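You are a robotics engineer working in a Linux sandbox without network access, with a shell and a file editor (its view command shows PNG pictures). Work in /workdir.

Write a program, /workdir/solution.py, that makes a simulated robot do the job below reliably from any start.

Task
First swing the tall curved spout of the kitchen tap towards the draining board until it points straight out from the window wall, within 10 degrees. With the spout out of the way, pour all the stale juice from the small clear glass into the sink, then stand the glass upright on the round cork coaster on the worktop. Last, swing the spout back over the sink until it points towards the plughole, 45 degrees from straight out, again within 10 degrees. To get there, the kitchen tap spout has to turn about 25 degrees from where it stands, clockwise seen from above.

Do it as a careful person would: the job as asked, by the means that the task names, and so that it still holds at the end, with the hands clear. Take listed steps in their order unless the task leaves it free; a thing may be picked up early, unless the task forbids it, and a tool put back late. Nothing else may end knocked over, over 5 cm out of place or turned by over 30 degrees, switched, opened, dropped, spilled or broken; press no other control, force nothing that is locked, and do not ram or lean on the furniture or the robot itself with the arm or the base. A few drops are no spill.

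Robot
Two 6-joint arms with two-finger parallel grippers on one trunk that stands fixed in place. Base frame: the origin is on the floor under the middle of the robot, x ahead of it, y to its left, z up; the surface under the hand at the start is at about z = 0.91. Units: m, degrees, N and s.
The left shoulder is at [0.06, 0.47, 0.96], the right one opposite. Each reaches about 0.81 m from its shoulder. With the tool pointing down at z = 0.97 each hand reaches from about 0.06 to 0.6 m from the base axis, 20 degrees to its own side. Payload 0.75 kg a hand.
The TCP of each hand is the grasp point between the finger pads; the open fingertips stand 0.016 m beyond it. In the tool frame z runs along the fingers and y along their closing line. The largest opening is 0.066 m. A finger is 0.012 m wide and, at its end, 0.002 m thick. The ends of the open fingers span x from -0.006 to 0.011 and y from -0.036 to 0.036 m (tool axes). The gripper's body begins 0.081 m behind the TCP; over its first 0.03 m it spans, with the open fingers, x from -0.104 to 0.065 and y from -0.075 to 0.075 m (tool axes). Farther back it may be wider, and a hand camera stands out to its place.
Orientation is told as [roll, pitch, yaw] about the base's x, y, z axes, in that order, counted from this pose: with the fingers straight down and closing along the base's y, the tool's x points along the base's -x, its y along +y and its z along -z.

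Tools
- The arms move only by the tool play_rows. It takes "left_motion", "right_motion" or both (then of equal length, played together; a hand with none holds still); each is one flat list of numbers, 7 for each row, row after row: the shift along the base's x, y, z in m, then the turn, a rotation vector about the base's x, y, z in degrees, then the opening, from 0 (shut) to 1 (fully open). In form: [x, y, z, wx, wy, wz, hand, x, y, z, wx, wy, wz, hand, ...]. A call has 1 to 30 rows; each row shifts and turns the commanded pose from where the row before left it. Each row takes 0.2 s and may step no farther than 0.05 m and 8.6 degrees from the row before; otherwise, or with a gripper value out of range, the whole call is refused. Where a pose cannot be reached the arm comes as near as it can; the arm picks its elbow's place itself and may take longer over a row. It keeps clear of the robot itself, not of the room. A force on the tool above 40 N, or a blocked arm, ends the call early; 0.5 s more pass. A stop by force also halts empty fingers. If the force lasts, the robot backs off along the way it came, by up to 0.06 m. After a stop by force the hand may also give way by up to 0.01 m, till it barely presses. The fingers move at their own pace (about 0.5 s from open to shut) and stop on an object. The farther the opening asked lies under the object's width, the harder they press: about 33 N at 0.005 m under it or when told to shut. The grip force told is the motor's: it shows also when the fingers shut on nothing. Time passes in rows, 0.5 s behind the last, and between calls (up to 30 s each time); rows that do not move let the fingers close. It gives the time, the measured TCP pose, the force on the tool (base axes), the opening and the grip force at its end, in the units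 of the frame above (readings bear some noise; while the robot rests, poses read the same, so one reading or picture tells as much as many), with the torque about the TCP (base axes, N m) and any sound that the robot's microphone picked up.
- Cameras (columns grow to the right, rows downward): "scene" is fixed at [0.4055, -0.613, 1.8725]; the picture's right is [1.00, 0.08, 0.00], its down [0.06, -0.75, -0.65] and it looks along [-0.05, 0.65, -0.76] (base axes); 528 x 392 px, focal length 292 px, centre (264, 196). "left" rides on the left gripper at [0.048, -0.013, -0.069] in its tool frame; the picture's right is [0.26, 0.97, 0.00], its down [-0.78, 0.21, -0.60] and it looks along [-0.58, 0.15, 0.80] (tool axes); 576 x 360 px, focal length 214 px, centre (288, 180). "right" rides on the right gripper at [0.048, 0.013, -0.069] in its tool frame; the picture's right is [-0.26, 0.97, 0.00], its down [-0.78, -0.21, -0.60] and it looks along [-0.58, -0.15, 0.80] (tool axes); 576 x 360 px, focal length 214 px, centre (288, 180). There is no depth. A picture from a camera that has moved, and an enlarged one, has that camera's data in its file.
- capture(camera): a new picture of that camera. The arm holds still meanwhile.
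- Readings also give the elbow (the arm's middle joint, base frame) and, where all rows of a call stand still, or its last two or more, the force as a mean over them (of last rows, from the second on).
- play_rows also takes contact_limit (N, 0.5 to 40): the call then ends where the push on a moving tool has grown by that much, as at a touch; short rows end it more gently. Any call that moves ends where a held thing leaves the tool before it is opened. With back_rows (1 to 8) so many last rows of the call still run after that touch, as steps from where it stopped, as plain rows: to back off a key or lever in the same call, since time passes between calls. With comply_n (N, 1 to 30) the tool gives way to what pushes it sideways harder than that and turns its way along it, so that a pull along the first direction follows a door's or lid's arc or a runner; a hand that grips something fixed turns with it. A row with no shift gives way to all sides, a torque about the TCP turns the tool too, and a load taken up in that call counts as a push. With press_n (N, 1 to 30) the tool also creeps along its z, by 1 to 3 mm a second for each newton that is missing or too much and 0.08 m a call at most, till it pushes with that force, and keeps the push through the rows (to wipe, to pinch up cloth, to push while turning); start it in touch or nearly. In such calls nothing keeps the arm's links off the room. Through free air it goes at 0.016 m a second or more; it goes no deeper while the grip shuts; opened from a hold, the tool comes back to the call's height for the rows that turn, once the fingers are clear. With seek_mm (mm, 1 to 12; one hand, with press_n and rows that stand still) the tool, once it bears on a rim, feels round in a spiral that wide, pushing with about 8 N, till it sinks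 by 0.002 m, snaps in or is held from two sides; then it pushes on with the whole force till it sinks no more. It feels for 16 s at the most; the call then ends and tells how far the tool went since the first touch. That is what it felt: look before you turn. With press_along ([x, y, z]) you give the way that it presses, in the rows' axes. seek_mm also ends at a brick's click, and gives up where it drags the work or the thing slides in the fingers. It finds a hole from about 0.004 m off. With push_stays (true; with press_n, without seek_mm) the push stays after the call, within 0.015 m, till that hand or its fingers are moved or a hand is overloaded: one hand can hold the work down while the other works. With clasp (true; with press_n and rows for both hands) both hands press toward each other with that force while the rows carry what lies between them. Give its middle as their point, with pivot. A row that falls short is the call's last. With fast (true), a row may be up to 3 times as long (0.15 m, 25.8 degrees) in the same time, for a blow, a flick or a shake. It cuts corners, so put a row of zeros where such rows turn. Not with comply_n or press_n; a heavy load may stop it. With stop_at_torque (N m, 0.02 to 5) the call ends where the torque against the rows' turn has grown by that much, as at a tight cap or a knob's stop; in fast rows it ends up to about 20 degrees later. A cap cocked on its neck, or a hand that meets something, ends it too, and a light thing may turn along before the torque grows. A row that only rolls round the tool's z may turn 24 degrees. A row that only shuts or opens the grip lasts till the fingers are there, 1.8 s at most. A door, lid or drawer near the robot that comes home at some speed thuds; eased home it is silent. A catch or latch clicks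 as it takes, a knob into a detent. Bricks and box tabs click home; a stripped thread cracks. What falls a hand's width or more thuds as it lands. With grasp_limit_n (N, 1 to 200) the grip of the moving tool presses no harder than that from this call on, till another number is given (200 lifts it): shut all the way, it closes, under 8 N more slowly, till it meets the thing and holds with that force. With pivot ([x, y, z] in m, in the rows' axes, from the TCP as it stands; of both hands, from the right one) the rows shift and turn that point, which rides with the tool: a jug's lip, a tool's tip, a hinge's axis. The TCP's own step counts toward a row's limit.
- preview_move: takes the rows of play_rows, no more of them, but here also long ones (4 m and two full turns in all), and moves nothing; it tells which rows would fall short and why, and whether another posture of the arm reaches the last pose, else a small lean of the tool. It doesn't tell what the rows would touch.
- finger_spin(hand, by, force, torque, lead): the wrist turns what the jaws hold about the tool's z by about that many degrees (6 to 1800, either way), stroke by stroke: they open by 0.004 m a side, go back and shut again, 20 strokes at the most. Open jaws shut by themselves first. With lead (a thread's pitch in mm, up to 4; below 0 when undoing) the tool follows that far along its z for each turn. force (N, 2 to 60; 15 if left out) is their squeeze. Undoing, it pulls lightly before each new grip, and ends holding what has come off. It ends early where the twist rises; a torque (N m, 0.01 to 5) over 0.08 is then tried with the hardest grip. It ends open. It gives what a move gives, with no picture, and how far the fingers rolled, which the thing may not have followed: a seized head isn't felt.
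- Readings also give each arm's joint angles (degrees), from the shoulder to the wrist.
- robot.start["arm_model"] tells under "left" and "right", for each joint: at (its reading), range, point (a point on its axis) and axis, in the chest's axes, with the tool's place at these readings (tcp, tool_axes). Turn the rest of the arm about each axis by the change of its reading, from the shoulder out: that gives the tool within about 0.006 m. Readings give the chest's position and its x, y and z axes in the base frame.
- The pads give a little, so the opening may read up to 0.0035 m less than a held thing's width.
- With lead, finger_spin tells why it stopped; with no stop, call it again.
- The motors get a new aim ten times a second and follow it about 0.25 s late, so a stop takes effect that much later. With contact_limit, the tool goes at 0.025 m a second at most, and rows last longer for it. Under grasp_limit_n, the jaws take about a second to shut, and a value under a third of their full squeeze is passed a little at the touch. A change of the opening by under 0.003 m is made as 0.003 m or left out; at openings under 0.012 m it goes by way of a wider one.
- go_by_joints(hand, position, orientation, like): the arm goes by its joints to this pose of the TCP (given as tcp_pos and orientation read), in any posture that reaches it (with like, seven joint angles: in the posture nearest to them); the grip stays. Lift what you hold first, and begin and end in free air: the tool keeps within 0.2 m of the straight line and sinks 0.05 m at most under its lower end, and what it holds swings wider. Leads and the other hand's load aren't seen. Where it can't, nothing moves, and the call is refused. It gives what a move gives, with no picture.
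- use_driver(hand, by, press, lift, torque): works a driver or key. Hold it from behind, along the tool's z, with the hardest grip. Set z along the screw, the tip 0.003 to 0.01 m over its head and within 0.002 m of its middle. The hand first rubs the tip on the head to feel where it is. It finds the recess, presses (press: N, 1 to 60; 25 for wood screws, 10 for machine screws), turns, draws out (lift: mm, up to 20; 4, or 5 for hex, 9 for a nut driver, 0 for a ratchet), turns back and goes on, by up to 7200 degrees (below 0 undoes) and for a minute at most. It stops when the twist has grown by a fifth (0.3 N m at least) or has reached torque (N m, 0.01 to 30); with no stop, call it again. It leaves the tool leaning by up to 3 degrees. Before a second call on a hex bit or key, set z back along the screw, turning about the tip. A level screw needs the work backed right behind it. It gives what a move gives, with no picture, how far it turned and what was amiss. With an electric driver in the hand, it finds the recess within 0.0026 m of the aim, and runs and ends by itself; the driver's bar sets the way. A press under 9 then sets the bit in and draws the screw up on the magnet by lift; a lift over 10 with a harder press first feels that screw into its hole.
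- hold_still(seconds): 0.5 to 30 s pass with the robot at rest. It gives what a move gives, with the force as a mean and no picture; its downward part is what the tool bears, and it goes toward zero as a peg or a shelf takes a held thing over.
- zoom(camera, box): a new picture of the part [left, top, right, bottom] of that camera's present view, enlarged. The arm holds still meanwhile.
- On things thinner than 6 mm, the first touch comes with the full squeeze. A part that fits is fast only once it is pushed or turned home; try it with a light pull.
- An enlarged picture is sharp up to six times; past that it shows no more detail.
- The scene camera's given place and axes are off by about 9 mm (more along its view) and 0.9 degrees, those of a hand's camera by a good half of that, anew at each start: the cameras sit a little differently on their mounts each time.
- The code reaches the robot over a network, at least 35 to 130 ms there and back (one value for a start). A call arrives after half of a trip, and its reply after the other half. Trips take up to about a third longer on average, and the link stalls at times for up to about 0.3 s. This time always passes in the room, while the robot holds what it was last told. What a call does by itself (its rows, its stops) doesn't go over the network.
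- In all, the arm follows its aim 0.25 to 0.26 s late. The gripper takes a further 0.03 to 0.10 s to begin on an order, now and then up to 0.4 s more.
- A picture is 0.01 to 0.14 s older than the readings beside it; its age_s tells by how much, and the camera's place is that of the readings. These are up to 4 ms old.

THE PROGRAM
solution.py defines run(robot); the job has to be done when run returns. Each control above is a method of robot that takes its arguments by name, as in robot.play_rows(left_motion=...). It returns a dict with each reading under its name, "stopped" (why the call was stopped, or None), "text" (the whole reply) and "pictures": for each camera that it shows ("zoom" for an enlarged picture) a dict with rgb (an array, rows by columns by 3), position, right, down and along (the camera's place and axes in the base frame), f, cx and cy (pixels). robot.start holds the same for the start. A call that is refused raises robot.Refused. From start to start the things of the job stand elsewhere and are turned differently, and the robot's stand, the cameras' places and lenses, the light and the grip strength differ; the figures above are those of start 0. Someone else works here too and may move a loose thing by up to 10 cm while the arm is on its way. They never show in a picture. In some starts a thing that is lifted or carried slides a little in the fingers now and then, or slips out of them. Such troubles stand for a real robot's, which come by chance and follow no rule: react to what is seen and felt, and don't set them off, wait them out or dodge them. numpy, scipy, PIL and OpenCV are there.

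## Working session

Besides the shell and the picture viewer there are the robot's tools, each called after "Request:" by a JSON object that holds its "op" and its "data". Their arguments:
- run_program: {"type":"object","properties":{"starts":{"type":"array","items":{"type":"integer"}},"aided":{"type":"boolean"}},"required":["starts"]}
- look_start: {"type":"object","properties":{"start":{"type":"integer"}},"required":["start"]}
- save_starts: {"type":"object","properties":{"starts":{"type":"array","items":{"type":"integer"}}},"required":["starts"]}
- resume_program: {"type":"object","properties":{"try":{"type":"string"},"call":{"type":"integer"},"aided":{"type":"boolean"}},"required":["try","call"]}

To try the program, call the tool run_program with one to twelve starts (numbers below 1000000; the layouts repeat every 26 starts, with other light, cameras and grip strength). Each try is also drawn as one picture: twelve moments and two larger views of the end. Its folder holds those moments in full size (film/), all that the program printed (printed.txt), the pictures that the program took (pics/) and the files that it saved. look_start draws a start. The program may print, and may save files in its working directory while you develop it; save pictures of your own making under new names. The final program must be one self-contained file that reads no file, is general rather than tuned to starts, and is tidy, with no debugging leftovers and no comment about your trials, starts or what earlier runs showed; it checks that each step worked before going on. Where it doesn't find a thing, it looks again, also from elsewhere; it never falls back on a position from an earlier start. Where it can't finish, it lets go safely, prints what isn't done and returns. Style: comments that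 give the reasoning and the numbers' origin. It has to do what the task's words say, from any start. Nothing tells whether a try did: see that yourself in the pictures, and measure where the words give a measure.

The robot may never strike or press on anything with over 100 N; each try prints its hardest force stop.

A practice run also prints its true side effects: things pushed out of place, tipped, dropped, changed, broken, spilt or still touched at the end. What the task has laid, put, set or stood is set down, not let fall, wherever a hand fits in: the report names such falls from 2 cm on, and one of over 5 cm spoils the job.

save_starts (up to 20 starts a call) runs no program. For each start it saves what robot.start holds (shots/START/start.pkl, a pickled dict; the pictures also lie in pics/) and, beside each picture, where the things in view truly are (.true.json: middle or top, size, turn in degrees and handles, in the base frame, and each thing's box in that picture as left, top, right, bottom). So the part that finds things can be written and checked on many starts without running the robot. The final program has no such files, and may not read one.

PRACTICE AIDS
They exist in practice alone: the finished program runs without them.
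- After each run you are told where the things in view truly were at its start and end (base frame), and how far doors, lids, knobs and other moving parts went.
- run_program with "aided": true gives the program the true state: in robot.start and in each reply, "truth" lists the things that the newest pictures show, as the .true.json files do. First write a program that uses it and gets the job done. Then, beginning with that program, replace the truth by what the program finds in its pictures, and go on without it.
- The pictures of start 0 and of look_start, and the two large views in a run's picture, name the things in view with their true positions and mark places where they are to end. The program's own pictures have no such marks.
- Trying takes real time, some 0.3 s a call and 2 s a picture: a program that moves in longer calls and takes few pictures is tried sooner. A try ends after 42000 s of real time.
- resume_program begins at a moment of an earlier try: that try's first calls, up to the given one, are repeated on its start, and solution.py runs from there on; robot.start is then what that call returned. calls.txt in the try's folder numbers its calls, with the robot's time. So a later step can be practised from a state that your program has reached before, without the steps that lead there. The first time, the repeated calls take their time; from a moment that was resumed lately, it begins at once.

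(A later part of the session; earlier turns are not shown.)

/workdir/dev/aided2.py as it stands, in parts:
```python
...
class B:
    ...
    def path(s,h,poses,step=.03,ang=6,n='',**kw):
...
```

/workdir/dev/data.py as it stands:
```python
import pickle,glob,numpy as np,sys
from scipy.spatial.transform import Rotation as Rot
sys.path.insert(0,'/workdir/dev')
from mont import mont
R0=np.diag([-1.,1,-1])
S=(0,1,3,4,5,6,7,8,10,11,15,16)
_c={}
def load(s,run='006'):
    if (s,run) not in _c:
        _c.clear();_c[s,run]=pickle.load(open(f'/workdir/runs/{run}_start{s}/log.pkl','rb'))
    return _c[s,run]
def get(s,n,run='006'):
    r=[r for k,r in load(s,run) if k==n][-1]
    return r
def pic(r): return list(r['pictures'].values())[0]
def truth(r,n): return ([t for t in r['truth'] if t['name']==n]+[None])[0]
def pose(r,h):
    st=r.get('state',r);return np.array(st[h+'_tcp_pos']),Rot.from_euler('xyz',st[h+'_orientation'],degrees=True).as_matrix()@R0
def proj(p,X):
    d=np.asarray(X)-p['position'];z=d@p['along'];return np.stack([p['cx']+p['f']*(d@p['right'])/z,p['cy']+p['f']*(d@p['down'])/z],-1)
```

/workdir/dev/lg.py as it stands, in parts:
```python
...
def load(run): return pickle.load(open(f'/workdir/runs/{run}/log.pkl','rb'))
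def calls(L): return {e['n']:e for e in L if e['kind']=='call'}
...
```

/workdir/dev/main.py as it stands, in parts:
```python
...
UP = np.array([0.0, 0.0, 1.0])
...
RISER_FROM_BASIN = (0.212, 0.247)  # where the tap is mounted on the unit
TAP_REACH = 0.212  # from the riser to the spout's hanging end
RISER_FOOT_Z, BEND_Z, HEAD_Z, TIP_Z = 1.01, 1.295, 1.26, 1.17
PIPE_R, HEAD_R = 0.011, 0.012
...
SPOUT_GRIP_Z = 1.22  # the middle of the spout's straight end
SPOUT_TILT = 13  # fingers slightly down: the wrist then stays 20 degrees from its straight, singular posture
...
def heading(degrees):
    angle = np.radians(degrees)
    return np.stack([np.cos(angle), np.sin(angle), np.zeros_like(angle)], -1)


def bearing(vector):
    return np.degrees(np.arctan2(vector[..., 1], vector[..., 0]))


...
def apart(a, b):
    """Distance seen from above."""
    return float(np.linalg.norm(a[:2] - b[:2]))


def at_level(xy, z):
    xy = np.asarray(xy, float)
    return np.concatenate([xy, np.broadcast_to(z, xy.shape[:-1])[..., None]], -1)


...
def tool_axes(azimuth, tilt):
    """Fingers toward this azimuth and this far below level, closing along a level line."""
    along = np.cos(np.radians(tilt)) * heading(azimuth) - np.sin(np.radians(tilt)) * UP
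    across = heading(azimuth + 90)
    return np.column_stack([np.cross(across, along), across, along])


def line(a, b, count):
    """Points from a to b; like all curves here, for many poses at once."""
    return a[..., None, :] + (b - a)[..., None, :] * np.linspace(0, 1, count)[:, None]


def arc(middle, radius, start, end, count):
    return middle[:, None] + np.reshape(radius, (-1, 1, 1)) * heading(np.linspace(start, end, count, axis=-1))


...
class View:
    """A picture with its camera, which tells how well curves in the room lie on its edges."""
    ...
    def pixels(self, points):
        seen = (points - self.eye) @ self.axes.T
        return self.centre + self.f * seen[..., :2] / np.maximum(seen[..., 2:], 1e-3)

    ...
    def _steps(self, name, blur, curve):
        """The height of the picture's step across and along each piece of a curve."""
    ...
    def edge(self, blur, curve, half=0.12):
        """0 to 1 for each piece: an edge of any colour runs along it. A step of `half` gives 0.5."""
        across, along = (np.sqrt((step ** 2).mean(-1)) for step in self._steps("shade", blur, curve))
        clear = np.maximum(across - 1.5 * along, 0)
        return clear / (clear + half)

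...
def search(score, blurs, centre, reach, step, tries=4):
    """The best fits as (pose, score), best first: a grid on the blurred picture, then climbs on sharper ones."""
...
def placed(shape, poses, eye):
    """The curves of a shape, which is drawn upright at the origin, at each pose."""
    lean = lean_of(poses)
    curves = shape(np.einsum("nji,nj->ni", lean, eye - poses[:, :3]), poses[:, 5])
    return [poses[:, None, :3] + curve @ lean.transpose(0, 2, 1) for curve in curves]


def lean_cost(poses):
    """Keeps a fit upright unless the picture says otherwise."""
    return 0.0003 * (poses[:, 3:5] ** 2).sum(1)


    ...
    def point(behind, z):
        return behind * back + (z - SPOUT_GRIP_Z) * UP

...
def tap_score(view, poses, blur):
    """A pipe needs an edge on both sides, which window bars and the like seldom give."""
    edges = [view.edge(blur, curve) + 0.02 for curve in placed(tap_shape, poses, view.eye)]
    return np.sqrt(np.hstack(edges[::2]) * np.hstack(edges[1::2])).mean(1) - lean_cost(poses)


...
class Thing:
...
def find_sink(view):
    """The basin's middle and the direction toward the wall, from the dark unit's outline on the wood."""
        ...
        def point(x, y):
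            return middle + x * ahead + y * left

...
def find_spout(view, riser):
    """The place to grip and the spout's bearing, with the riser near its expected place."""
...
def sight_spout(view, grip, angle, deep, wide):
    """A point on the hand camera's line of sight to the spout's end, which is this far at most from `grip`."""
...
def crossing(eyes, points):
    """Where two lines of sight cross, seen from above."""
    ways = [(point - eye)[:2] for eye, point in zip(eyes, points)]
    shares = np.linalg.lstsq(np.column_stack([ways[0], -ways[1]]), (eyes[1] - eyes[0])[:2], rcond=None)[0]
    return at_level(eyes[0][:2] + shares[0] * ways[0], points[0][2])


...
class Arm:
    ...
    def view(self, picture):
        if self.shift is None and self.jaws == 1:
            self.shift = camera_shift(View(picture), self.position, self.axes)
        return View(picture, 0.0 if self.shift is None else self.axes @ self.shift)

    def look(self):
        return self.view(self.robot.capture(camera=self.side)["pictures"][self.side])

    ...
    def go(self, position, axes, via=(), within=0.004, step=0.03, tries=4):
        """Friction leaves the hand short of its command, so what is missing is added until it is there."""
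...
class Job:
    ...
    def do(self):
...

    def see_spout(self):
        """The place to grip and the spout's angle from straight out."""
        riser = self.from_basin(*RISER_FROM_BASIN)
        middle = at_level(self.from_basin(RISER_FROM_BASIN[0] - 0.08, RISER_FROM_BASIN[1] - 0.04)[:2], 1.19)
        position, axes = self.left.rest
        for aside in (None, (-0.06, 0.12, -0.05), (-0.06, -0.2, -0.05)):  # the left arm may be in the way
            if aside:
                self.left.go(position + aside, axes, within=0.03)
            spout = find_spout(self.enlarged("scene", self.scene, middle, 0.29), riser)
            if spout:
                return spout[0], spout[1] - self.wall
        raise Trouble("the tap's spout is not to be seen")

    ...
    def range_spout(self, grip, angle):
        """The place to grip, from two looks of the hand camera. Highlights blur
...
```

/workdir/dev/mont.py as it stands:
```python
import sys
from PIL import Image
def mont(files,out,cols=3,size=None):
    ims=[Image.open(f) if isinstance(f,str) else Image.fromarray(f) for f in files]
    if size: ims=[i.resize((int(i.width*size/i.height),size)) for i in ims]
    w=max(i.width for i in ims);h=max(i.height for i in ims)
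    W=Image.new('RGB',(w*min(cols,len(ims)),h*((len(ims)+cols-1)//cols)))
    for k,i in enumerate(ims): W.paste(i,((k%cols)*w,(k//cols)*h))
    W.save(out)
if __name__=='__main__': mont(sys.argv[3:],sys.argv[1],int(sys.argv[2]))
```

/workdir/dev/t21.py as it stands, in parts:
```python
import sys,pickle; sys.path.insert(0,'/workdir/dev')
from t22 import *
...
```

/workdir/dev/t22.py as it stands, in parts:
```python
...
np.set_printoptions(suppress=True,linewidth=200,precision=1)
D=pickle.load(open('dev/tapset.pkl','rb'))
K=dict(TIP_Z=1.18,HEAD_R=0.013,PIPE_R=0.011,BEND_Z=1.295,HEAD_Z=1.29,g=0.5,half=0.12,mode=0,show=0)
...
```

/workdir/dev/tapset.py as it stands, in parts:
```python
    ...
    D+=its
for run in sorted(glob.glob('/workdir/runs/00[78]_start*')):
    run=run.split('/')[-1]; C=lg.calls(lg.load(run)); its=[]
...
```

View /workdir/pics/a.png

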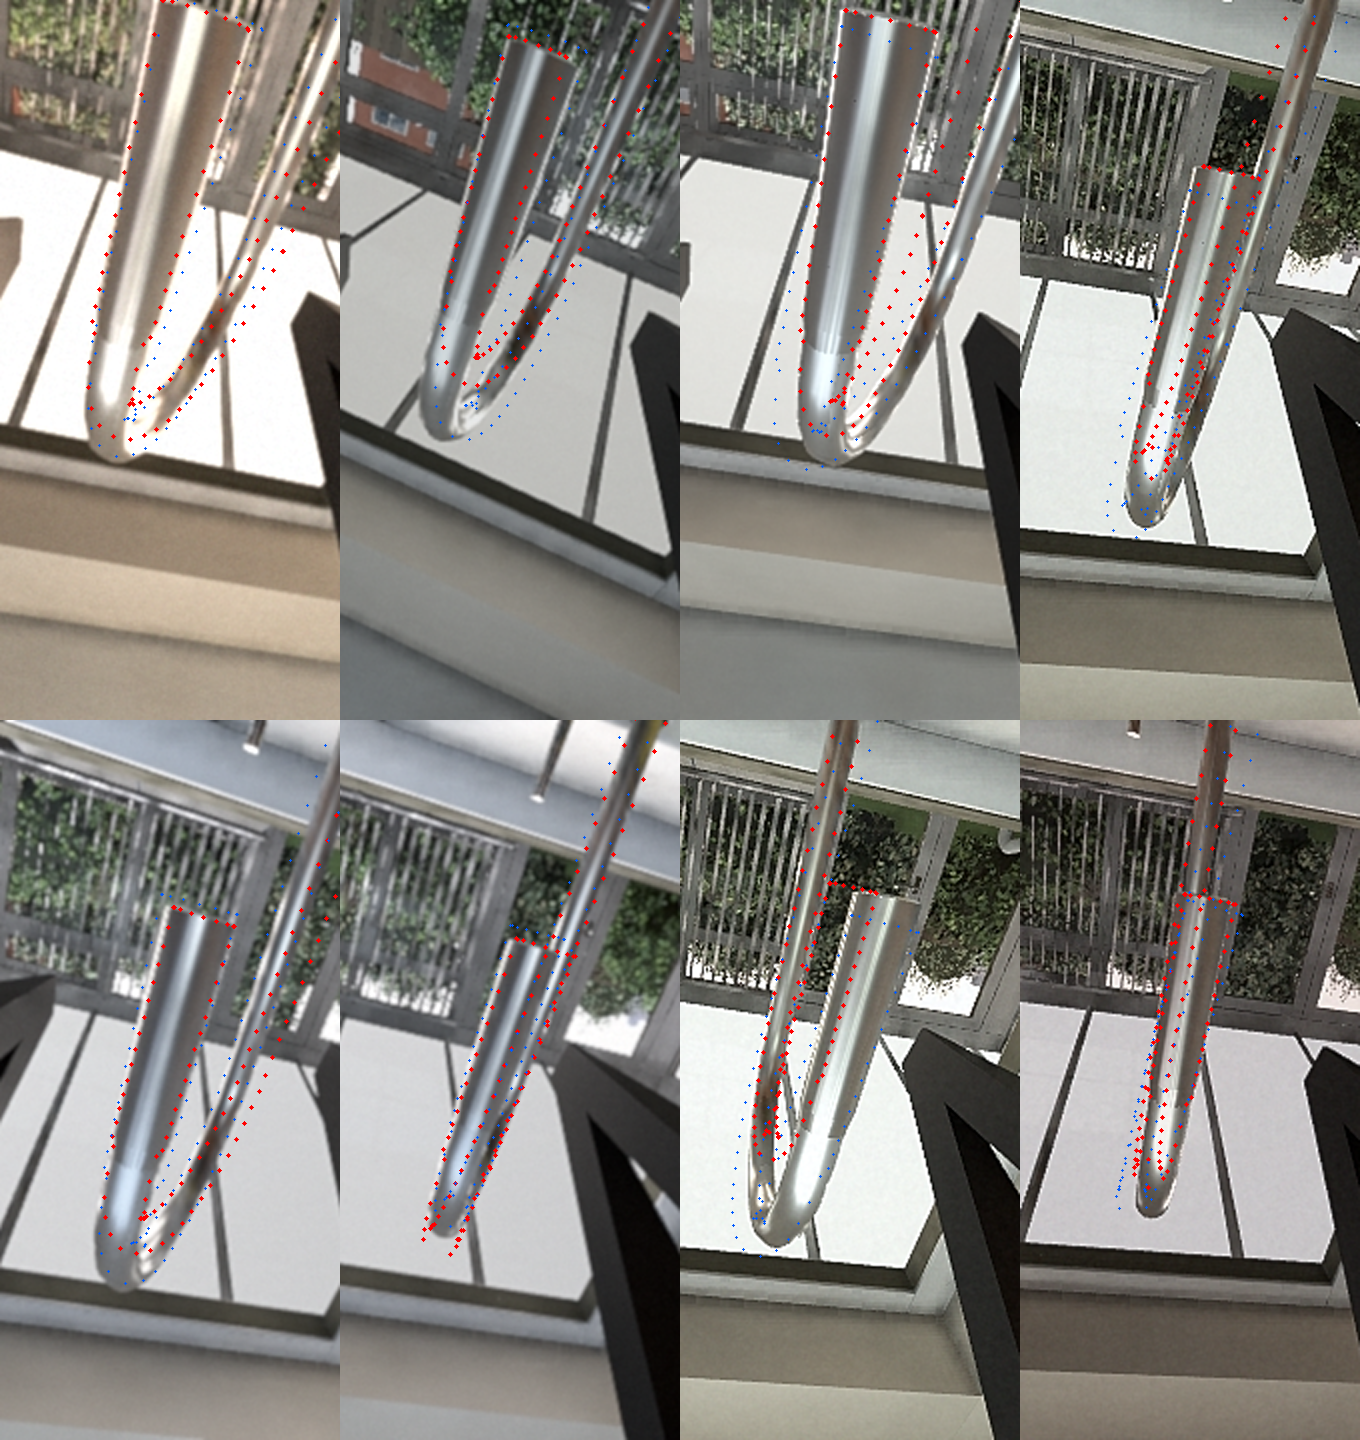

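```bash
cd /workdir && cat > dev/t23.py <<'E'
import sys,pickle,time; sys.path.insert(0,'/workdir/dev')
import main as M
from main import *
from mont import mont
from multiprocessing import Pool
np.set_printoptions(suppress=True,linewidth=200,precision=1)
D=pickle.load(open('dev/tapset.pkl','rb'))
K=dict(TIP=1.18,R=0.013,TOP=1.285,sm=0.04,seed=0,deep=0.03)
for a in sys.argv[1:]:
    if '=' in a: k,v=a.split('=');K[k]=float(v)
def head_shape(eye,_):
    tip,top=(np.broadcast_to((z-SPOUT_GRIP_Z)*UP,eye.shape) for z in (K['TIP'],K['TOP']))
    side=K['R']*heading(bearing(eye)+90)
    return [line(tip+s*side,top+s*side,17) for s in (1,-1)]+[line(tip-side,tip+side,7)]+[line(tip+s*side+0.003*UP,tip+s*side+0.05*UP,13) for s in (-.7,-.25,.25,.7)]
def head_score(view,poses,blur):
    l,r,tip,*inner=placed(head_shape,poses,view.eye)
    sides=np.sqrt((view.edge(blur,l)+.02)*(view.edge(blur,r)+.02)).mean(1)
    t=view.edge(blur,tip).mean(1)+.02
    rough=np.mean([np.abs(view._steps('shade',1.0,c)[1]).mean((1,2)) for c in inner],0)
    return np.sqrt(sides*t)*K['sm']/(K['sm']+rough)-lean_cost(poses)
def sight(view,grip,deep,wide):
    f=search(lambda p,b:head_score(view,p,b),(2.5,1.5,1),(*grip,0,0,0),(deep,wide,0.026,6,0,0),(0.03 if deep else 0,0.002,0.002,3,0,0),6)
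    return f
def job(k):
    i=D[k];rng=np.random.default_rng(k+1000*int(K['seed']))
    v=View(i['pic'],i['ax']@i['shift']);g=i['grip']+np.r_[rng.uniform(-.03,.03,2),0];t=time.time()
    f=sight(v,g,K['deep'],.056)
    return f,time.time()-t
if __name__=='__main__':
    ks=[k for k in range(len(D)) if D[k]['grip'][0]-D[k]['pos'][0]>0.04]
    with Pool(2) as pool: R=pool.map(job,ks)
    ims=[];E=[]
    for k,(f,t) in zip(ks,R):
        i=D[k];v=View(i['pic'],i['ax']@i['shift']);P,val=f[0]
        sec=max([x for p,x in f if np.linalg.norm(v.pixels(p[:3])-v.pixels(P[:3]))>20]+[0])
        im=np.ascontiguousarray(i['pic']['rgb']).copy();cs=placed(head_shape,P[None],v.eye)
        for c in cs[:3]:
            for q in v.pixels(c[0]): cv2.circle(im,(int(q[0]),int(q[1])),1,(255,0,0),-1)
        u=v.pixels(i['grip']).astype(int);x=np.clip(u[0]-52,0,470);y=np.clip(u[1]-105,0,180)
        im=im[y:y+180,x:x+104].copy();cv2.putText(im,f'{k} {val*100:.0f}/{sec*100:.0f}',(1,175),0,.42,(0,0,255),1)
        ims.append(im);E.append([(P[0]-i['grip'][0])*1000,val*100,sec*100])
    mont(ims,'pics/a.png',16);print(np.percentile(E,[0,10,50,90,100],axis=0).T,np.mean([r[1] for r in R]))
E
OMP_NUM_THREADS=1 python dev/t23.py
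```

```text
[[-20.3   1.9  34.8  76.4 106. ]
 [ 14.3  34.5  49.4  62.6  69.8]
 [  0.    0.   11.6  44.5  62. ]] 0.6067210234604873
```

View /workdir/pics/a.png

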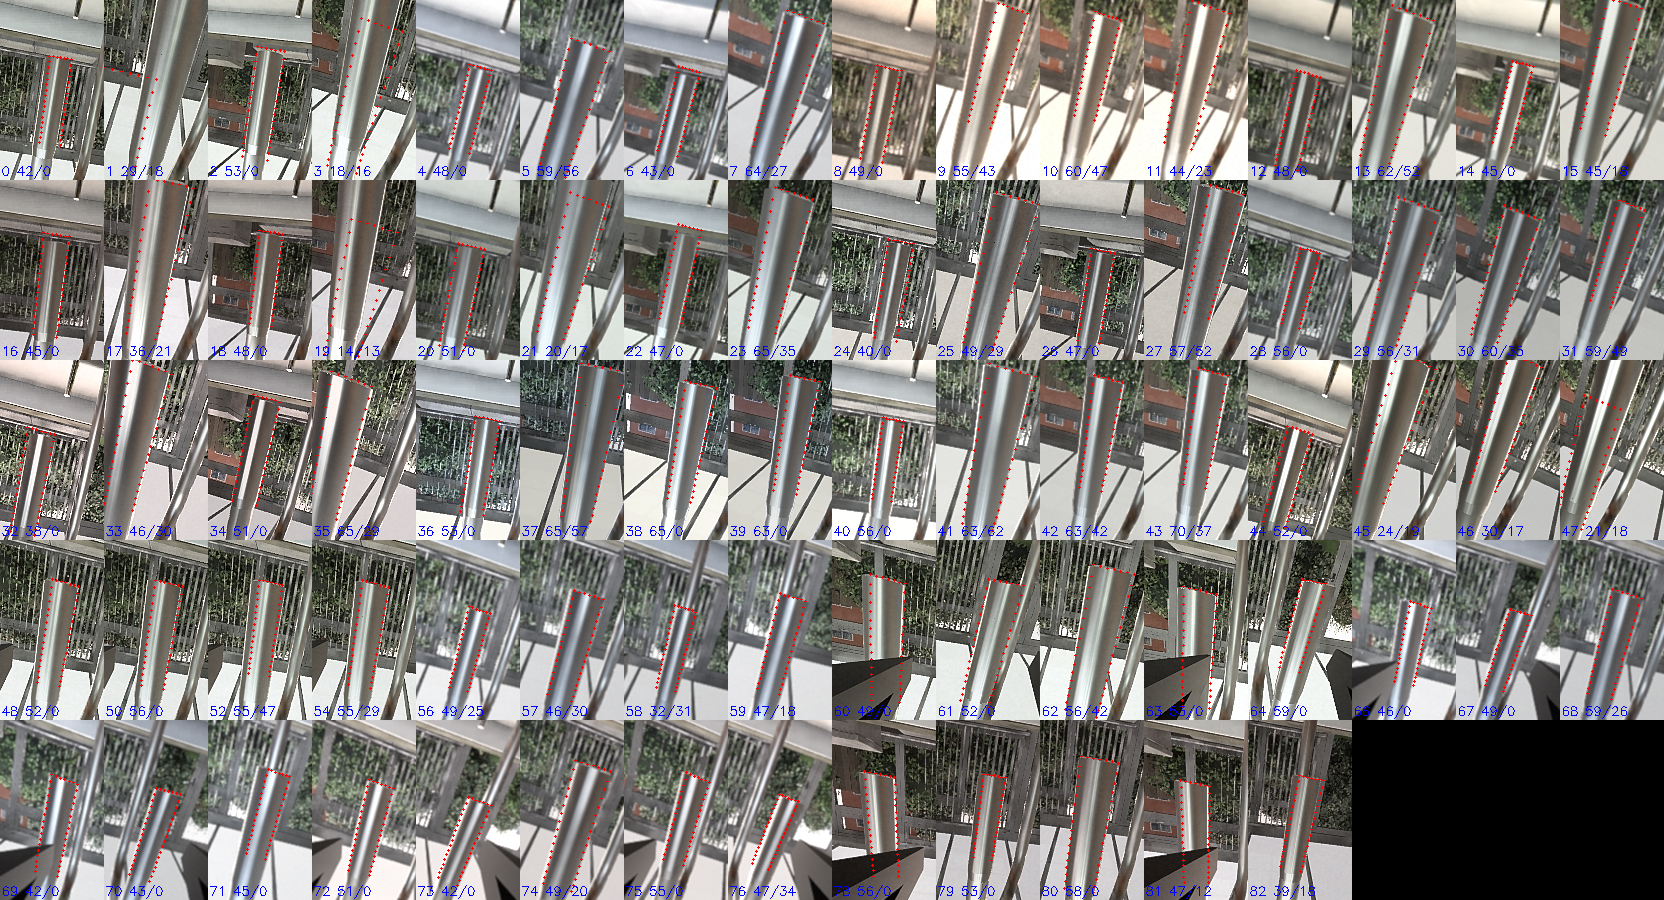

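```bash
cd /workdir && cat > dev/t24.py <<'E'
from t23 import *
if __name__=='__main__':
    ix={i['name']:k for k,i in enumerate(D)}
    pairs=[(60,61),(63,64),(66,67),(69,70),(72,73),(75,76),(78,79),(81,82)]
    for seed in range(3):
        K['seed']=seed;out=[];mono=[]
        for a,b in pairs:
            P=[job(k)[0][0][0][:3] for k in (a,b)];eyes=[View(D[k]['pic'],D[k]['ax']@D[k]['shift']).eye for k in (a,b)]
            out.append((crossing(eyes,P)-D[a]['grip'])[0]*1000);mono+=[(p[0]-D[a]['grip'][0])*1000 for p in P]
        print(sys.argv[1:],np.round(out),np.round(mono))
E
cd dev; cd ..; export PYTHONPATH=dev OMP_NUM_THREADS=1; python dev/t24.py R=0.013 & python dev/t24.py R=0.0115; wait; python dev/t24.py R=0.0115 deep=0 & python dev/t24.py R=0.0105; wait
```

```text
Traceback (most recent call last):
Traceback (most recent call last):
  File "/workdir/dev/t24.py", line 1, in <module>
    from t23 import *
  File "/workdir/dev/t23.py", line 2, in <module>
    import main as M
  File "/workdir/dev/main.py", line 11, in <module>
    import cv2
ModuleNotFoundError: No module named 'cv2'
  File "/workdir/dev/t24.py", line 1, in <module>
    from t23 import *
  File "/workdir/dev/t23.py", line 2, in <module>
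    import main as M
  File "/workdir/dev/main.py", line 11, in <module>
    import cv2
ModuleNotFoundError: No module named 'cv2'
Traceback (most recent call last):
  File "/workdir/dev/t24.py", line 1, in <module>
    from t23 import *
  File "/workdir/dev/t23.py", line 2, in <module>
    import main as M
  File "/workdir/dev/main.py", line 11, in <module>
    import cv2
ModuleNotFoundError: No module named 'cv2'
Traceback (most recent call last):
  File "/workdir/dev/t24.py", line 1, in <module>
    from t23 import *
  File "/workdir/dev/t23.py", line 2, in <module>
    import main as M
  File "/workdir/dev/main.py", line 11, in <module>
    import cv2
ModuleNotFoundError: No module named 'cv2'
```

```bash
cd /workdir; export OMP_NUM_THREADS=1; python dev/t24.py R=0.013 & python dev/t24.py R=0.0115; wait; python dev/t24.py R=0.0115 deep=0 & python dev/t24.py R=0.0105; wait
```

```text
['R=0.0115'] [-4.  9. 19. 17.  9. 22. -3.  6.] [  4.  37.  34.  57.  96.  55.  24.  38.  20.  30.  34.  63.  40.  45.  26. 112.]
['R=0.0115'] [-1.  5. 21.  3. 10. 22. -3.  2.] [65. 37. 96.  0. 82. 70. 24. -5. 21. 19. 33. 52. 39. 43. 27.  9.]
['R=0.0115'] [-1. 12. 14.  2. 10. 23. -3.  3.] [65. 24. 34. 49. 40. 65. 23. 12. 20. 29. 34. 38. 30. 45. 21. 67.]
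['R=0.013'] [ 2. 10. 14.  4. 12. 26.  1.  1.] [34. -5. 34. 78. 88. 55. 35. 20. 49. 30. 66. 78. 42. 69. 41. 34.]
['R=0.013'] [-4.  2.  3.  4. 12. 14. -3.  1.] [29. 67. 78. 15. 68. 70. 47. 19. 50. 34. 61. 37. 69. 69. 42. 36.]
['R=0.013'] [-10.  10.   3.   4.   7.  16.   1.   2.] [29.  9. 32. 72. 70. 65. 35. 21. 37. 59. 61.  2. 39. 69. 36. 36.]
['R=0.0115', 'deep=0'] [-6.  5.  5.  4. 12. 21.  1.  5.] [-11.  -8.   4.  27.  25.  -5.   5.  -7.  20.  -0. -17.  18.  -5.  25.  -4.  30.]
['R=0.0115', 'deep=0'] [ 0. -3.  7. 11. 14. 18. -2.  2.] [ 29.   7.  28. -15.  -5.  25.  30. -17.   1. -11.  17.  -8.  24.  27.  -3.  12.]
['R=0.0115', 'deep=0'] [ 1. -2.  3.  3. 13. 18.  3.  5.] [ 29. -21. -11.   9. -29.  20. -11. -15. -13.  29.   8. -22.  -0.   2.  -9.  -3.]
['R=0.0105'] [-1. 13. 21. 22.  8. 21. -3. 15.] [ 34.   7.  36.  87.  70.  71.  63.  38.   4.  15.  16.  71.  10.  19.  -1. 195.]
['R=0.0105'] [16. 15. 20. 24. 10. 23. 11.  7.] [104.  86. 109.  30.  69.  53.  75.  34.   2.   4.  16.  37.  11.  60.  -0.  87.]
['R=0.0105'] [ 6. 15. 21. 23. 22. 14. 11.  7.] [104. -32.  36.  53. 100.  50.  63.  45.   4.  44.  15.  14.  15.  62.   6.  79.]
```

```bash
cd /workdir && cat > dev/ed.py <<'E'
class Ed:
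    def __init__(s,p='/workdir/dev/main.py'): s.p=p; s.s=open(p).read()
    def rep(s,old,new,cnt=1):
        assert s.s.count(old)==cnt,(old,s.s.count(old)); s.s=s.s.replace(old,new)
    def between(s,a,b,new):
        assert s.s.count(a)==1,(a,s.s.count(a)); i=s.s.index(a); j=s.s.index(b,i); s.s=s.s[:i]+new+s.s[j:]
    def save(s):
        import ast; ast.parse(s.s); open(s.p,'w').write(s.s)
        open('/workdir/solution.py','w').write(s.s+open('/workdir/dev/wrap.py').read())
E
python - <<'E'
import sys; sys.path.insert(0,'dev')
from ed import Ed
e=Ed()
e.rep("RISER_FOOT_Z, BEND_Z, HEAD_Z, TIP_Z = 1.01, 1.295, 1.26, 1.17","RISER_FOOT_Z, BEND_Z, TIP_Z = 1.01, 1.295, 1.18")
e.rep("(line(point(0, HEAD_Z), point(0, TIP_Z), 15), HEAD_R))","(line(point(0, BEND_Z), point(0, TIP_Z), 15), HEAD_R))")
e.rep('''    def border(self, name''','''    def roughness(self, curve):
        """How much the picture changes along a curve."""
        return np.abs(self._steps("shade", 1.0, curve)[1]).mean((1, 2))

    def border(self, name''')
e.rep('''    return np.sqrt(np.hstack(edges[::2]) * np.hstack(edges[1::2])).mean(1) - lean_cost(poses)
''','''    return np.sqrt(np.hstack(edges[::2]) * np.hstack(edges[1::2])).mean(1)


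def head_shape(eye, _):
    """The spout's straight end: its sides, its tip, and lines that run up its face from the tip."""
    tip, side = (TIP_Z - SPOUT_GRIP_Z) * UP, HEAD_R * heading(bearing(eye) + 90)
    sides = [line(tip + s * side, tip + s * side + (BEND_Z - TIP_Z - 0.01) * UP, 17) for s in (1, -1)]
    face = [line(tip + s * side + 0.003 * UP, tip + s * side + 0.05 * UP, 13) for s in (-0.7, -0.25, 0.25, 0.7)]
    return [*sides, line(tip - side, tip + side, 7), *face]


def head_score(view, poses, blur):
    """From close by, highlights make edges inside a pipe too. Only the head is smooth lengthwise up to a cut end."""
    left, right, tip, *face = placed(head_shape, poses, view.eye)
    left, right, tip = (view.edge(blur, curve) + 0.02 for curve in (left, right, tip))
    smooth = 0.04 / (0.04 + np.mean([view.roughness(curve) for curve in face], 0))
    return smooth * np.sqrt(np.sqrt(left * right).mean(1) * tip.mean(1)) - lean_cost(poses)
''')
e.between("def sight_spout","def crossing",'''def sight_spout(view, grip, reach):
    """The place to grip as the hand camera sees it, taken to lie as far ahead as `grip`."""
    pose, value = search(lambda poses, blur: head_score(view, poses, blur), (2.5, 1.5, 1.0), (*grip, 0, 0, 0),
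                         (0, reach, 0.026, 6, 0, 0), (0, 0.002, 0.002, 3, 0, 0), 6)[0]
    return at_level(pose[:2], SPOUT_GRIP_Z) if value > 0.28 else None


''')
e.rep("self.grip_spout(self.range_spout(grip, angle), angle, attempt)","self.grip_spout(self.range_spout(grip), attempt)")
e.between("    def range_spout","    def turn_spout",'''    def range_spout(self, grip):
        """The place to grip, from two looks of the hand camera. Highlights blur
        the pipe's width, so a single picture tells its bearing but not its distance."""
        eyes, points = [], []
        for side in (0.045, -0.045):
            self.left.go(grip - 0.13 * heading(self.wall) + side * heading(self.wall + 90),
                         tool_axes(self.wall, SPOUT_TILT), within=0.015)
            view = self.left.look()
            eyes.append(view.eye)
            points.append(sight_spout(view, grip, 0.07))
        if any(point is None for point in points):
            return grip
        seen = crossing(eyes, points)
        # The crossing is good to about 0.008 m, the scene camera's place to about 0.014 m.
        return 0.75 * seen + 0.25 * grip if apart(seen, grip) < 0.07 else grip

    def grip_spout(self, grip, attempt):
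        """Takes the spout's end between the fingers; tells whether it is there."""
        ahead, axes = heading(self.wall), tool_axes(self.wall, SPOUT_TILT)
        self.left.go(grip - 0.07 * ahead, axes, within=0.008)
        seen = sight_spout(self.left.look(), grip, 0.05)
        grip = grip if seen is None else seen
        # The jaws hold the pipe from 0.01 m beyond the TCP to 0.04 m behind it.
        for depth in (0.005, 0.03):
            self.left.go(grip + (depth + 0.005 * attempt) * ahead, axes, step=0.012, tries=2)
            # The pipe has to turn between the pads, so the grip is hard only if a light one did not do.
            self.left.grip(0, grasp_limit_n=200 if attempt else 20)
            if 0.008 < self.left.opening < 0.032:  # the pipe reads thinner the deeper it lies in the jaws
                return True
            self.left.grip(1)
        return False

''')
e.save()
E
cat > dev/t25.py <<'E'
import sys,pickle; sys.path.insert(0,'/workdir/dev')
from main import *
import data
np.set_printoptions(suppress=True,linewidth=200,precision=1)
for s in data.S:
    st=data.get(s,'start'); k=find_sink(View(st['pictures']['scene'])); o=[]
    riser=k[0]+RISER_FROM_BASIN[0]*heading(k[1])+RISER_FROM_BASIN[1]*heading(k[1]+90)
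    for n in ('z_tap','t1z_tap','t2z_tap'):
        r=data.get(s,n); a=data.truth(r,'kitchen tap spout')['now']; g,b=find_spout(View(data.pic(r)),riser)
        o.append(f"{a:.0f}: {b-k[1]-a:+.1f} {(g[:2]-((.772,.345)-TAP_REACH*heading(float(a))[:2]))*1000}")
    print(s,f'{k[1]:.1f}',' | '.join(o))
E
python dev/t25.py
```

```text
0 -1.1 25: -0.2 [31.   9.7] | 12: +0.2 [29.8  1.7] | 14: -1.1 [33.8 20.1]
1 0.8 25: -0.1 [ 5.8 -2.2] | 8: -0.1 [ 5.5 -2.6] | 9: -6.8 [ 5.  21.6]
3 0.0 25: -0.7 [5.4 0.4] | 10: +0.9 [12.1 -6.5] | 23: +1.4 [16.5 -8.5]
4 0.0 25: +1.2 [12.4 -3.1] | 7: +0.5 [ 6.  -0.5] | 7: +0.7 [ 7.3 -0.9]
5 0.0 25: -1.8 [-2.6 36.1] | 10: +2.3 [-2.  10.1] | 45: -1.1 [-1.9 37.5]
6 0.8 25: -0.9 [ 18.5 -21.1] | 10: -1.3 [ 14.4 -17.5] | 9: -2.0 [-8.1 -5.2]
7 -0.6 25: +0.6 [9.  1.2] | 9: +0.4 [-0.3  4.8] | 11: +1.0 [16.5 -1.9]
8 0.8 25: +1.6 [36.  3.] | 7: +0.7 [28.9  6.5] | 18: -0.5 [-7.7 15.1]
10 -0.4 25: -0.0 [ 6.1 14.6] | 7: +0.9 [6.7 5.6] | 4: -0.3 [ 7.  14.1]
11 0.6 25: -0.4 [-11.2  16.6] | 12: -4.5 [-12.2  39. ] | 54: +0.5 [-10.   -6.4]
15 0.6 25: +0.5 [20.4 -6.5] | 11: +1.1 [41.1 -9.4] | 33: +1.0 [24.6 -7.6]
16 -0.2 25: +2.7 [  0.1 -18.6] | 6: +1.5 [-1.4  2.6] | 6: +1.2 [-1.4  4.1]
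```

```bash
cd /workdir && cat > dev/t26.py <<'E'
import sys,pickle,glob,time; sys.path.insert(0,'/workdir/dev')
import main as M
from main import *
import data,lg,os
from mont import mont
from multiprocessing import Pool
np.set_printoptions(suppress=True,linewidth=200,precision=1)
K=dict(TIP_Z=1.18,HEAD_R=0.012,PIPE_R=0.011,BEND_Z=1.295,TAP_REACH=.212,tip=0,tries=6,st=3,b=3,show=0)
for a in sys.argv[1:]:
    if '=' in a: k,v=a.split('=');K[k]=float(v)
for k in ('TIP_Z','HEAD_R','PIPE_R','BEND_Z','TAP_REACH'): setattr(M,k,K[k])
if not os.path.exists('dev/scenetap.pkl'):
    D=[]
    for s in data.S:
        st=data.get(s,'start'); k=find_sink(View(st['pictures']['scene']))
        for n in ('z_tap','t1z_tap','t2z_tap'):
            r=data.get(s,n); D.append((f'{s}{n}',data.pic(r),k,data.truth(r,'kitchen tap spout')['now']))
    for run in sorted(glob.glob('/workdir/runs/00[78]_start*')):
        run=run.split('/')[-1]; C=lg.calls(lg.load(run)); k=find_sink(View(C[0]['r']['pictures']['scene']))
        for n,e in C.items():
            if e['name']=='zoom' and 'see_spout' in e['who']: D.append((f'{run}_{n}',lg.pic(e),k,lg.tr(e,'kitchen tap spout')['now']))
    pickle.dump(D,open('dev/scenetap.pkl','wb'))
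D=pickle.load(open('dev/scenetap.pkl','rb'))
def tipshape(eye,_):
    tip=np.broadcast_to((M.TIP_Z-SPOUT_GRIP_Z)*UP,eye.shape);b=bearing(eye)
    return [arc(tip,M.HEAD_R,b-70,b+70,7)]
def pose_of(poses):
    grip = poses[:, :3] - M.TAP_REACH * heading(poses[:, 3])
    return np.column_stack([grip, np.zeros((len(poses), 2)), poses[:, 3]])
def job(d):
    name,p,k,a=d;view=View(p);riser=k[0]+RISER_FROM_BASIN[0]*heading(k[1])+RISER_FROM_BASIN[1]*heading(k[1]+90);t=time.time()
    def score(poses,blur):
        P=pose_of(poses);s=tap_score(view,P,blur)
        if K['tip']: s=(1-K['tip'])*s+K['tip']*view.edge(blur,placed(tipshape,P,view.eye)[0]).mean(1)
        return s
    f=search(score,(K['b'],1.5,0.9),(*riser[:2],SPOUT_GRIP_Z,30),(0.04,0.04,0,45),(0.006,0.006,0.008,K['st']),int(K['tries']))
    return f[0][0],f[0][1],f[0][0][3]-k[1]-a,time.time()-t
if __name__=='__main__':
    with Pool(2) as pool: R=pool.map(job,D)
    e=np.array([r[2] for r in R]);print(sys.argv[1:],np.percentile(e,[0,5,25,50,75,95,100]),f'sd {e.std():.2f} score {np.mean([r[1] for r in R]):.3f} min {np.min([r[1] for r in R]):.2f} {np.mean([r[3] for r in R]):.1f}s n{len(e)}')
    if K['show']:
        ims=[]
        for j in np.argsort(-np.abs(e))[:4]:
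            v=View(D[j][1]);im=cv2.resize(D[j][1]['rgb'],None,fx=2,fy=2,interpolation=cv2.INTER_CUBIC);P=pose_of(R[j][0][None])
            for c in placed(tap_shape,P,v.eye)+placed(tipshape,P,v.eye):
                for q in v.pixels(c[0]): cv2.circle(im,(int(q[0]*2),int(q[1]*2)),1,(255,0,0),-1)
            u=(v.pixels(P[0,:3])*2).astype(int);x=np.clip(u[0]-100,0,600);ims.append(im[:,x:x+440]);print(D[j][0],D[j][3],R[j][2])
        mont(ims,'pics/a.png',4)
E
export OMP_NUM_THREADS=1; python dev/t26.py tip=0.15;python dev/t26.py tries=16; python dev/t26.py show=1
```

```text
['tip=0.15'] [-7.1 -6.3 -0.8  0.1  1.5  2.5  3. ] sd 2.44 score 0.625 min 0.35 0.6s n58
['tries=16'] [-6.8 -1.5 -0.2  0.3  0.8  2.   2.7] sd 1.34 score 0.659 min 0.38 1.0s n58
['show=1'] [-6.8 -1.8 -0.6  0.1  0.6  1.5  2.7] sd 1.44 score 0.654 min 0.38 0.5s n58
1t2z_tap 8.6 -6.799999999999999
11t1z_tap 12.3 -4.455
16z_tap 25.0 2.6675000000000004
5t1z_tap 9.7 2.3000000000000025
```

View /workdir/pics/a.png

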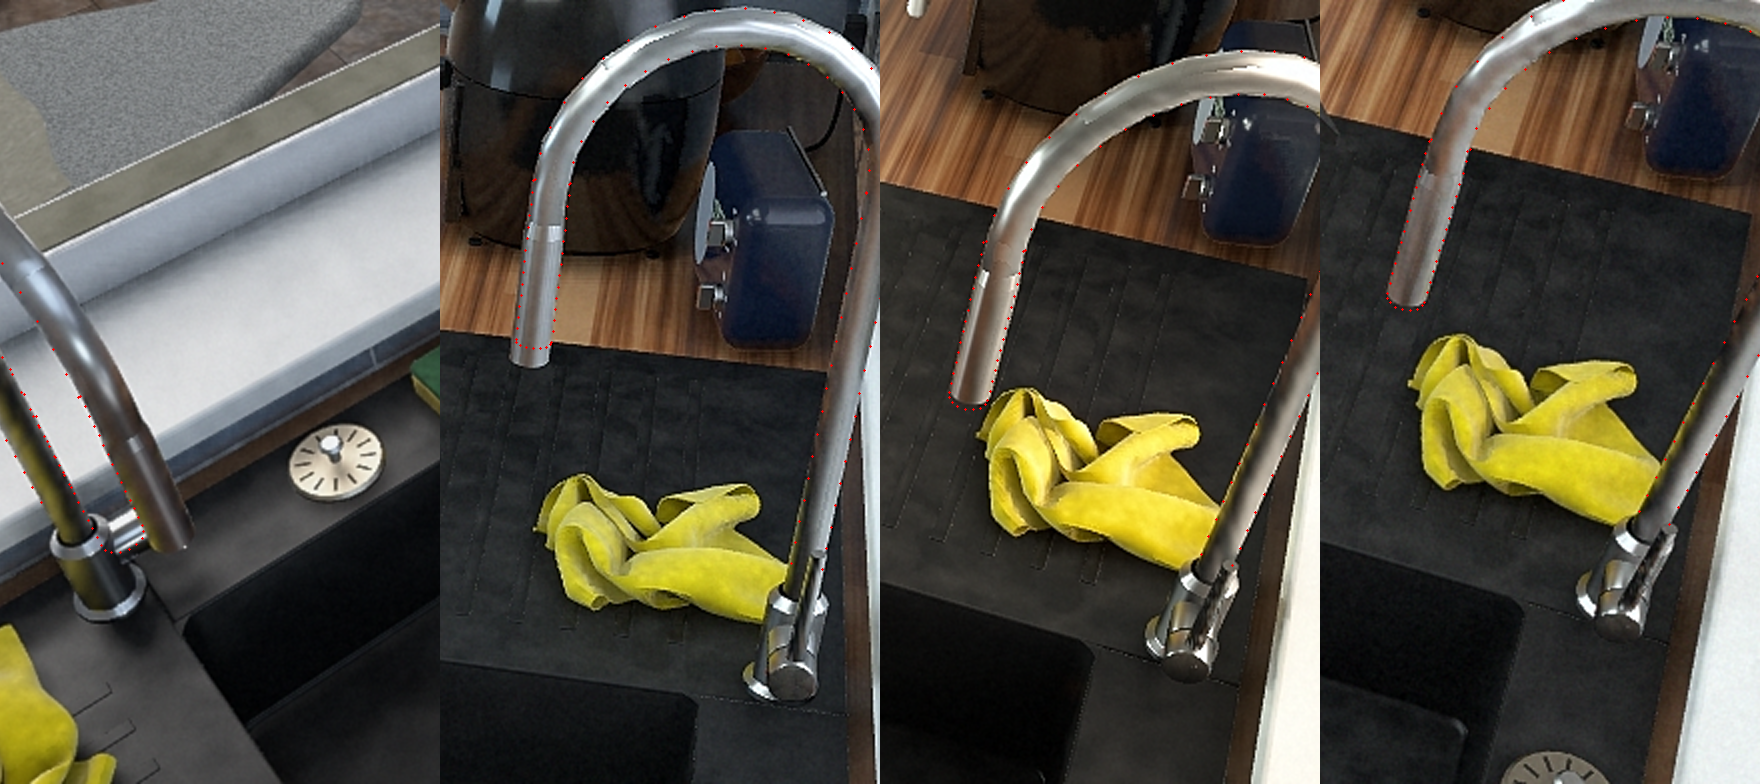

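```bash
cd /workdir && export OMP_NUM_THREADS=1; for a in "tip=0.1 TIP_Z=1.184 tries=16" "tip=0.05 TIP_Z=1.184 tries=16" "tries=16 st=2" "tries=16 b=2.2 st=2" "tries=16 HEAD_R=0.013" "tries=16 PIPE_R=0.010" "tries=16 BEND_Z=1.29" "tries=16 BEND_Z=1.30" "tries=16 TAP_REACH=0.215" "tries=16 TAP_REACH=0.209"; do python dev/t26.py $a; done
```

```text
['tip=0.1', 'TIP_Z=1.184', 'tries=16'] [-6.9 -5.6 -1.   0.3  2.5  3.8  4.9] sd 2.60 score 0.620 min 0.35 1.2s n58
['tip=0.05', 'TIP_Z=1.184', 'tries=16'] [-7.3 -1.7 -0.3  0.2  1.3  2.6  3.6] sd 1.63 score 0.633 min 0.36 1.2s n58
['tries=16', 'st=2'] [-2.5 -1.9 -0.4  0.4  0.8  1.8  2.6] sd 1.06 score 0.660 min 0.40 1.1s n58
['tries=16', 'b=2.2', 'st=2'] [-2.1 -1.3 -0.2  0.2  0.9  1.6  2.6] sd 0.94 score 0.662 min 0.38 1.0s n58
['tries=16', 'HEAD_R=0.013'] [-6.7 -1.4 -0.6  0.1  0.9  2.1  3.6] sd 1.64 score 0.648 min 0.37 1.0s n58
['tries=16', 'PIPE_R=0.010'] [-2.7 -1.8 -0.4  0.3  1.1  2.5  4.3] sd 1.33 score 0.639 min 0.43 1.0s n58
['tries=16', 'BEND_Z=1.29'] [-2.  -1.5 -0.4  0.1  0.8  1.7  3.8] sd 1.04 score 0.662 min 0.40 1.1s n58
['tries=16', 'BEND_Z=1.30'] [-6.6 -1.9 -1.  -0.2  0.6  1.4  2.9] sd 1.37 score 0.646 min 0.39 1.1s n58
['tries=16', 'TAP_REACH=0.215'] [-7.1 -2.3 -0.6  0.   0.8  1.5  3.2] sd 1.65 score 0.655 min 0.41 1.0s n58
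['tries=16', 'TAP_REACH=0.209'] [-4.3 -1.9 -0.7  0.1  1.1  2.   7.6] sd 1.57 score 0.656 min 0.44 1.0s n58
```

```bash
cd /workdir && export OMP_NUM_THREADS=1; for a in "tries=16 b=2.2 st=2 BEND_Z=1.292" "tries=30 b=2.2 st=2 BEND_Z=1.292" "tries=30 b=2.2 st=2 BEND_Z=1.292 PIPE_R=0.0105" "tries=30 b=2.2 st=2 BEND_Z=1.289"; do python dev/t26.py $a; done; grep -n "def find_spout" -A 11 dev/main.py
```

```text
['tries=16', 'b=2.2', 'st=2', 'BEND_Z=1.292'] [-7.1 -2.  -0.5  0.2  0.8  1.4  4. ] sd 1.42 score 0.665 min 0.43 1.1s n58
['tries=30', 'b=2.2', 'st=2', 'BEND_Z=1.292'] [-7.1 -1.9 -0.4  0.3  0.8  1.6  4. ] sd 1.48 score 0.666 min 0.43 1.9s n58
['tries=30', 'b=2.2', 'st=2', 'BEND_Z=1.292', 'PIPE_R=0.0105'] [-3.7 -1.6 -0.5  0.2  1.2  2.7  3.5] sd 1.30 score 0.655 min 0.44 1.9s n58
['tries=30', 'b=2.2', 'st=2', 'BEND_Z=1.289'] [-15.5  -1.7  -0.2   0.4   0.9   1.8   2.1] sd 2.30 score 0.663 min 0.42 1.7s n58
376:def find_spout(view, riser):
377-    """The place to grip and the spout's bearing, with the riser near its expected place."""
378-    def pose_of(poses):
379-        grip = poses[:, :3] - TAP_REACH * heading(poses[:, 3])
380-        return np.column_stack([grip, np.zeros((len(poses), 2)), poses[:, 3]])
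381-
382-    best, value = search(lambda poses, blur: tap_score(view, pose_of(poses), blur), (3, 1.5, 0.9),
383-                         (*riser[:2], SPOUT_GRIP_Z, 30), (0.04, 0.04, 0, 45), (0.006, 0.006, 0.008, 3), 6)[0]
384-    return (at_level(pose_of(best[None])[0, :2], SPOUT_GRIP_Z), best[3]) if value > 0.36 else None
385-
386-
387-def sight_spout(view, grip, reach):
```

```bash
cd /workdir && python - <<'E'
import pickle,numpy as np
for s in range(40):
    p=pickle.load(open(f'shots/{s}/start.pkl','rb'))['pictures']['scene']
    print(s,np.round(p['position'],2).tolist(),round(p['f']),end=' | ' if s%3!=2 else '\n')
E
cat > dev/t27.py <<'E'
from t26 import *
ims=[cv2.resize(d[1]['rgb'],None,fx=1,fy=1) for d in D if d[0] in('1z_tap','1t1z_tap','1t2z_tap') or d[0].startswith('008_start1') ]
mont(ims[:6],'pics/a.png',3)
E
python dev/t27.py
```

```text
0 [0.41, -0.61, 1.87] 292 | 1 [-0.06, 0.39, 1.9] 406 | 2 [0.54, 0.78, 1.68] 418
3 [0.19, 0.58, 1.89] 453 | 4 [-0.43, 0.7, 1.91] 538 | 5 [0.6, -0.55, 1.9] 294
6 [-0.14, 0.75, 2.1] 538 | 7 [0.01, 0.55, 1.8] 368 | 8 [-0.05, 0.46, 1.89] 413
9 [0.53, 0.8, 1.65] 409 | 10 [0.67, -0.49, 1.92] 310 | 11 [0.62, -1.05, 1.88] 408
12 [0.01, 0.56, 1.83] 380 | 13 [0.32, -0.61, 1.88] 340 | 14 [0.59, 0.81, 1.62] 410
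15 [-0.28, 0.48, 1.67] 479 | 16 [0.64, -0.57, 1.87] 339 | 17 [0.67, -0.95, 2.0] 448
18 [0.49, -0.56, 1.91] 315 | 19 [0.53, -0.98, 1.99] 412 | 20 [0.14, 0.57, 1.88] 445
21 [0.72, 0.75, 1.64] 412 | 22 [-0.13, 0.44, 1.83] 490 | 23 [0.17, 0.61, 1.85] 455
24 [-0.05, 0.6, 1.77] 387 | 25 [0.32, -0.57, 1.91] 275 | 26 [0.64, -0.56, 1.87] 301
27 [0.01, 0.62, 1.77] 378 | 28 [0.44, -0.59, 1.9] 302 | 29 [0.25, 0.55, 1.92] 463
30 [-0.02, 0.66, 1.71] 387 | 31 [-0.2, 0.44, 1.78] 456 | 32 [0.1, 0.67, 1.79] 376
33 [0.46, -0.61, 1.87] 288 | 34 [-0.01, 0.55, 1.85] 388 | 35 [-0.24, 0.57, 1.61] 455
36 [0.17, 0.63, 1.84] 466 | 37 [0.57, -0.68, 1.79] 281 | 38 [0.57, -0.77, 1.69] 338
39 [-0.45, 0.74, 1.85] 538 | 
```

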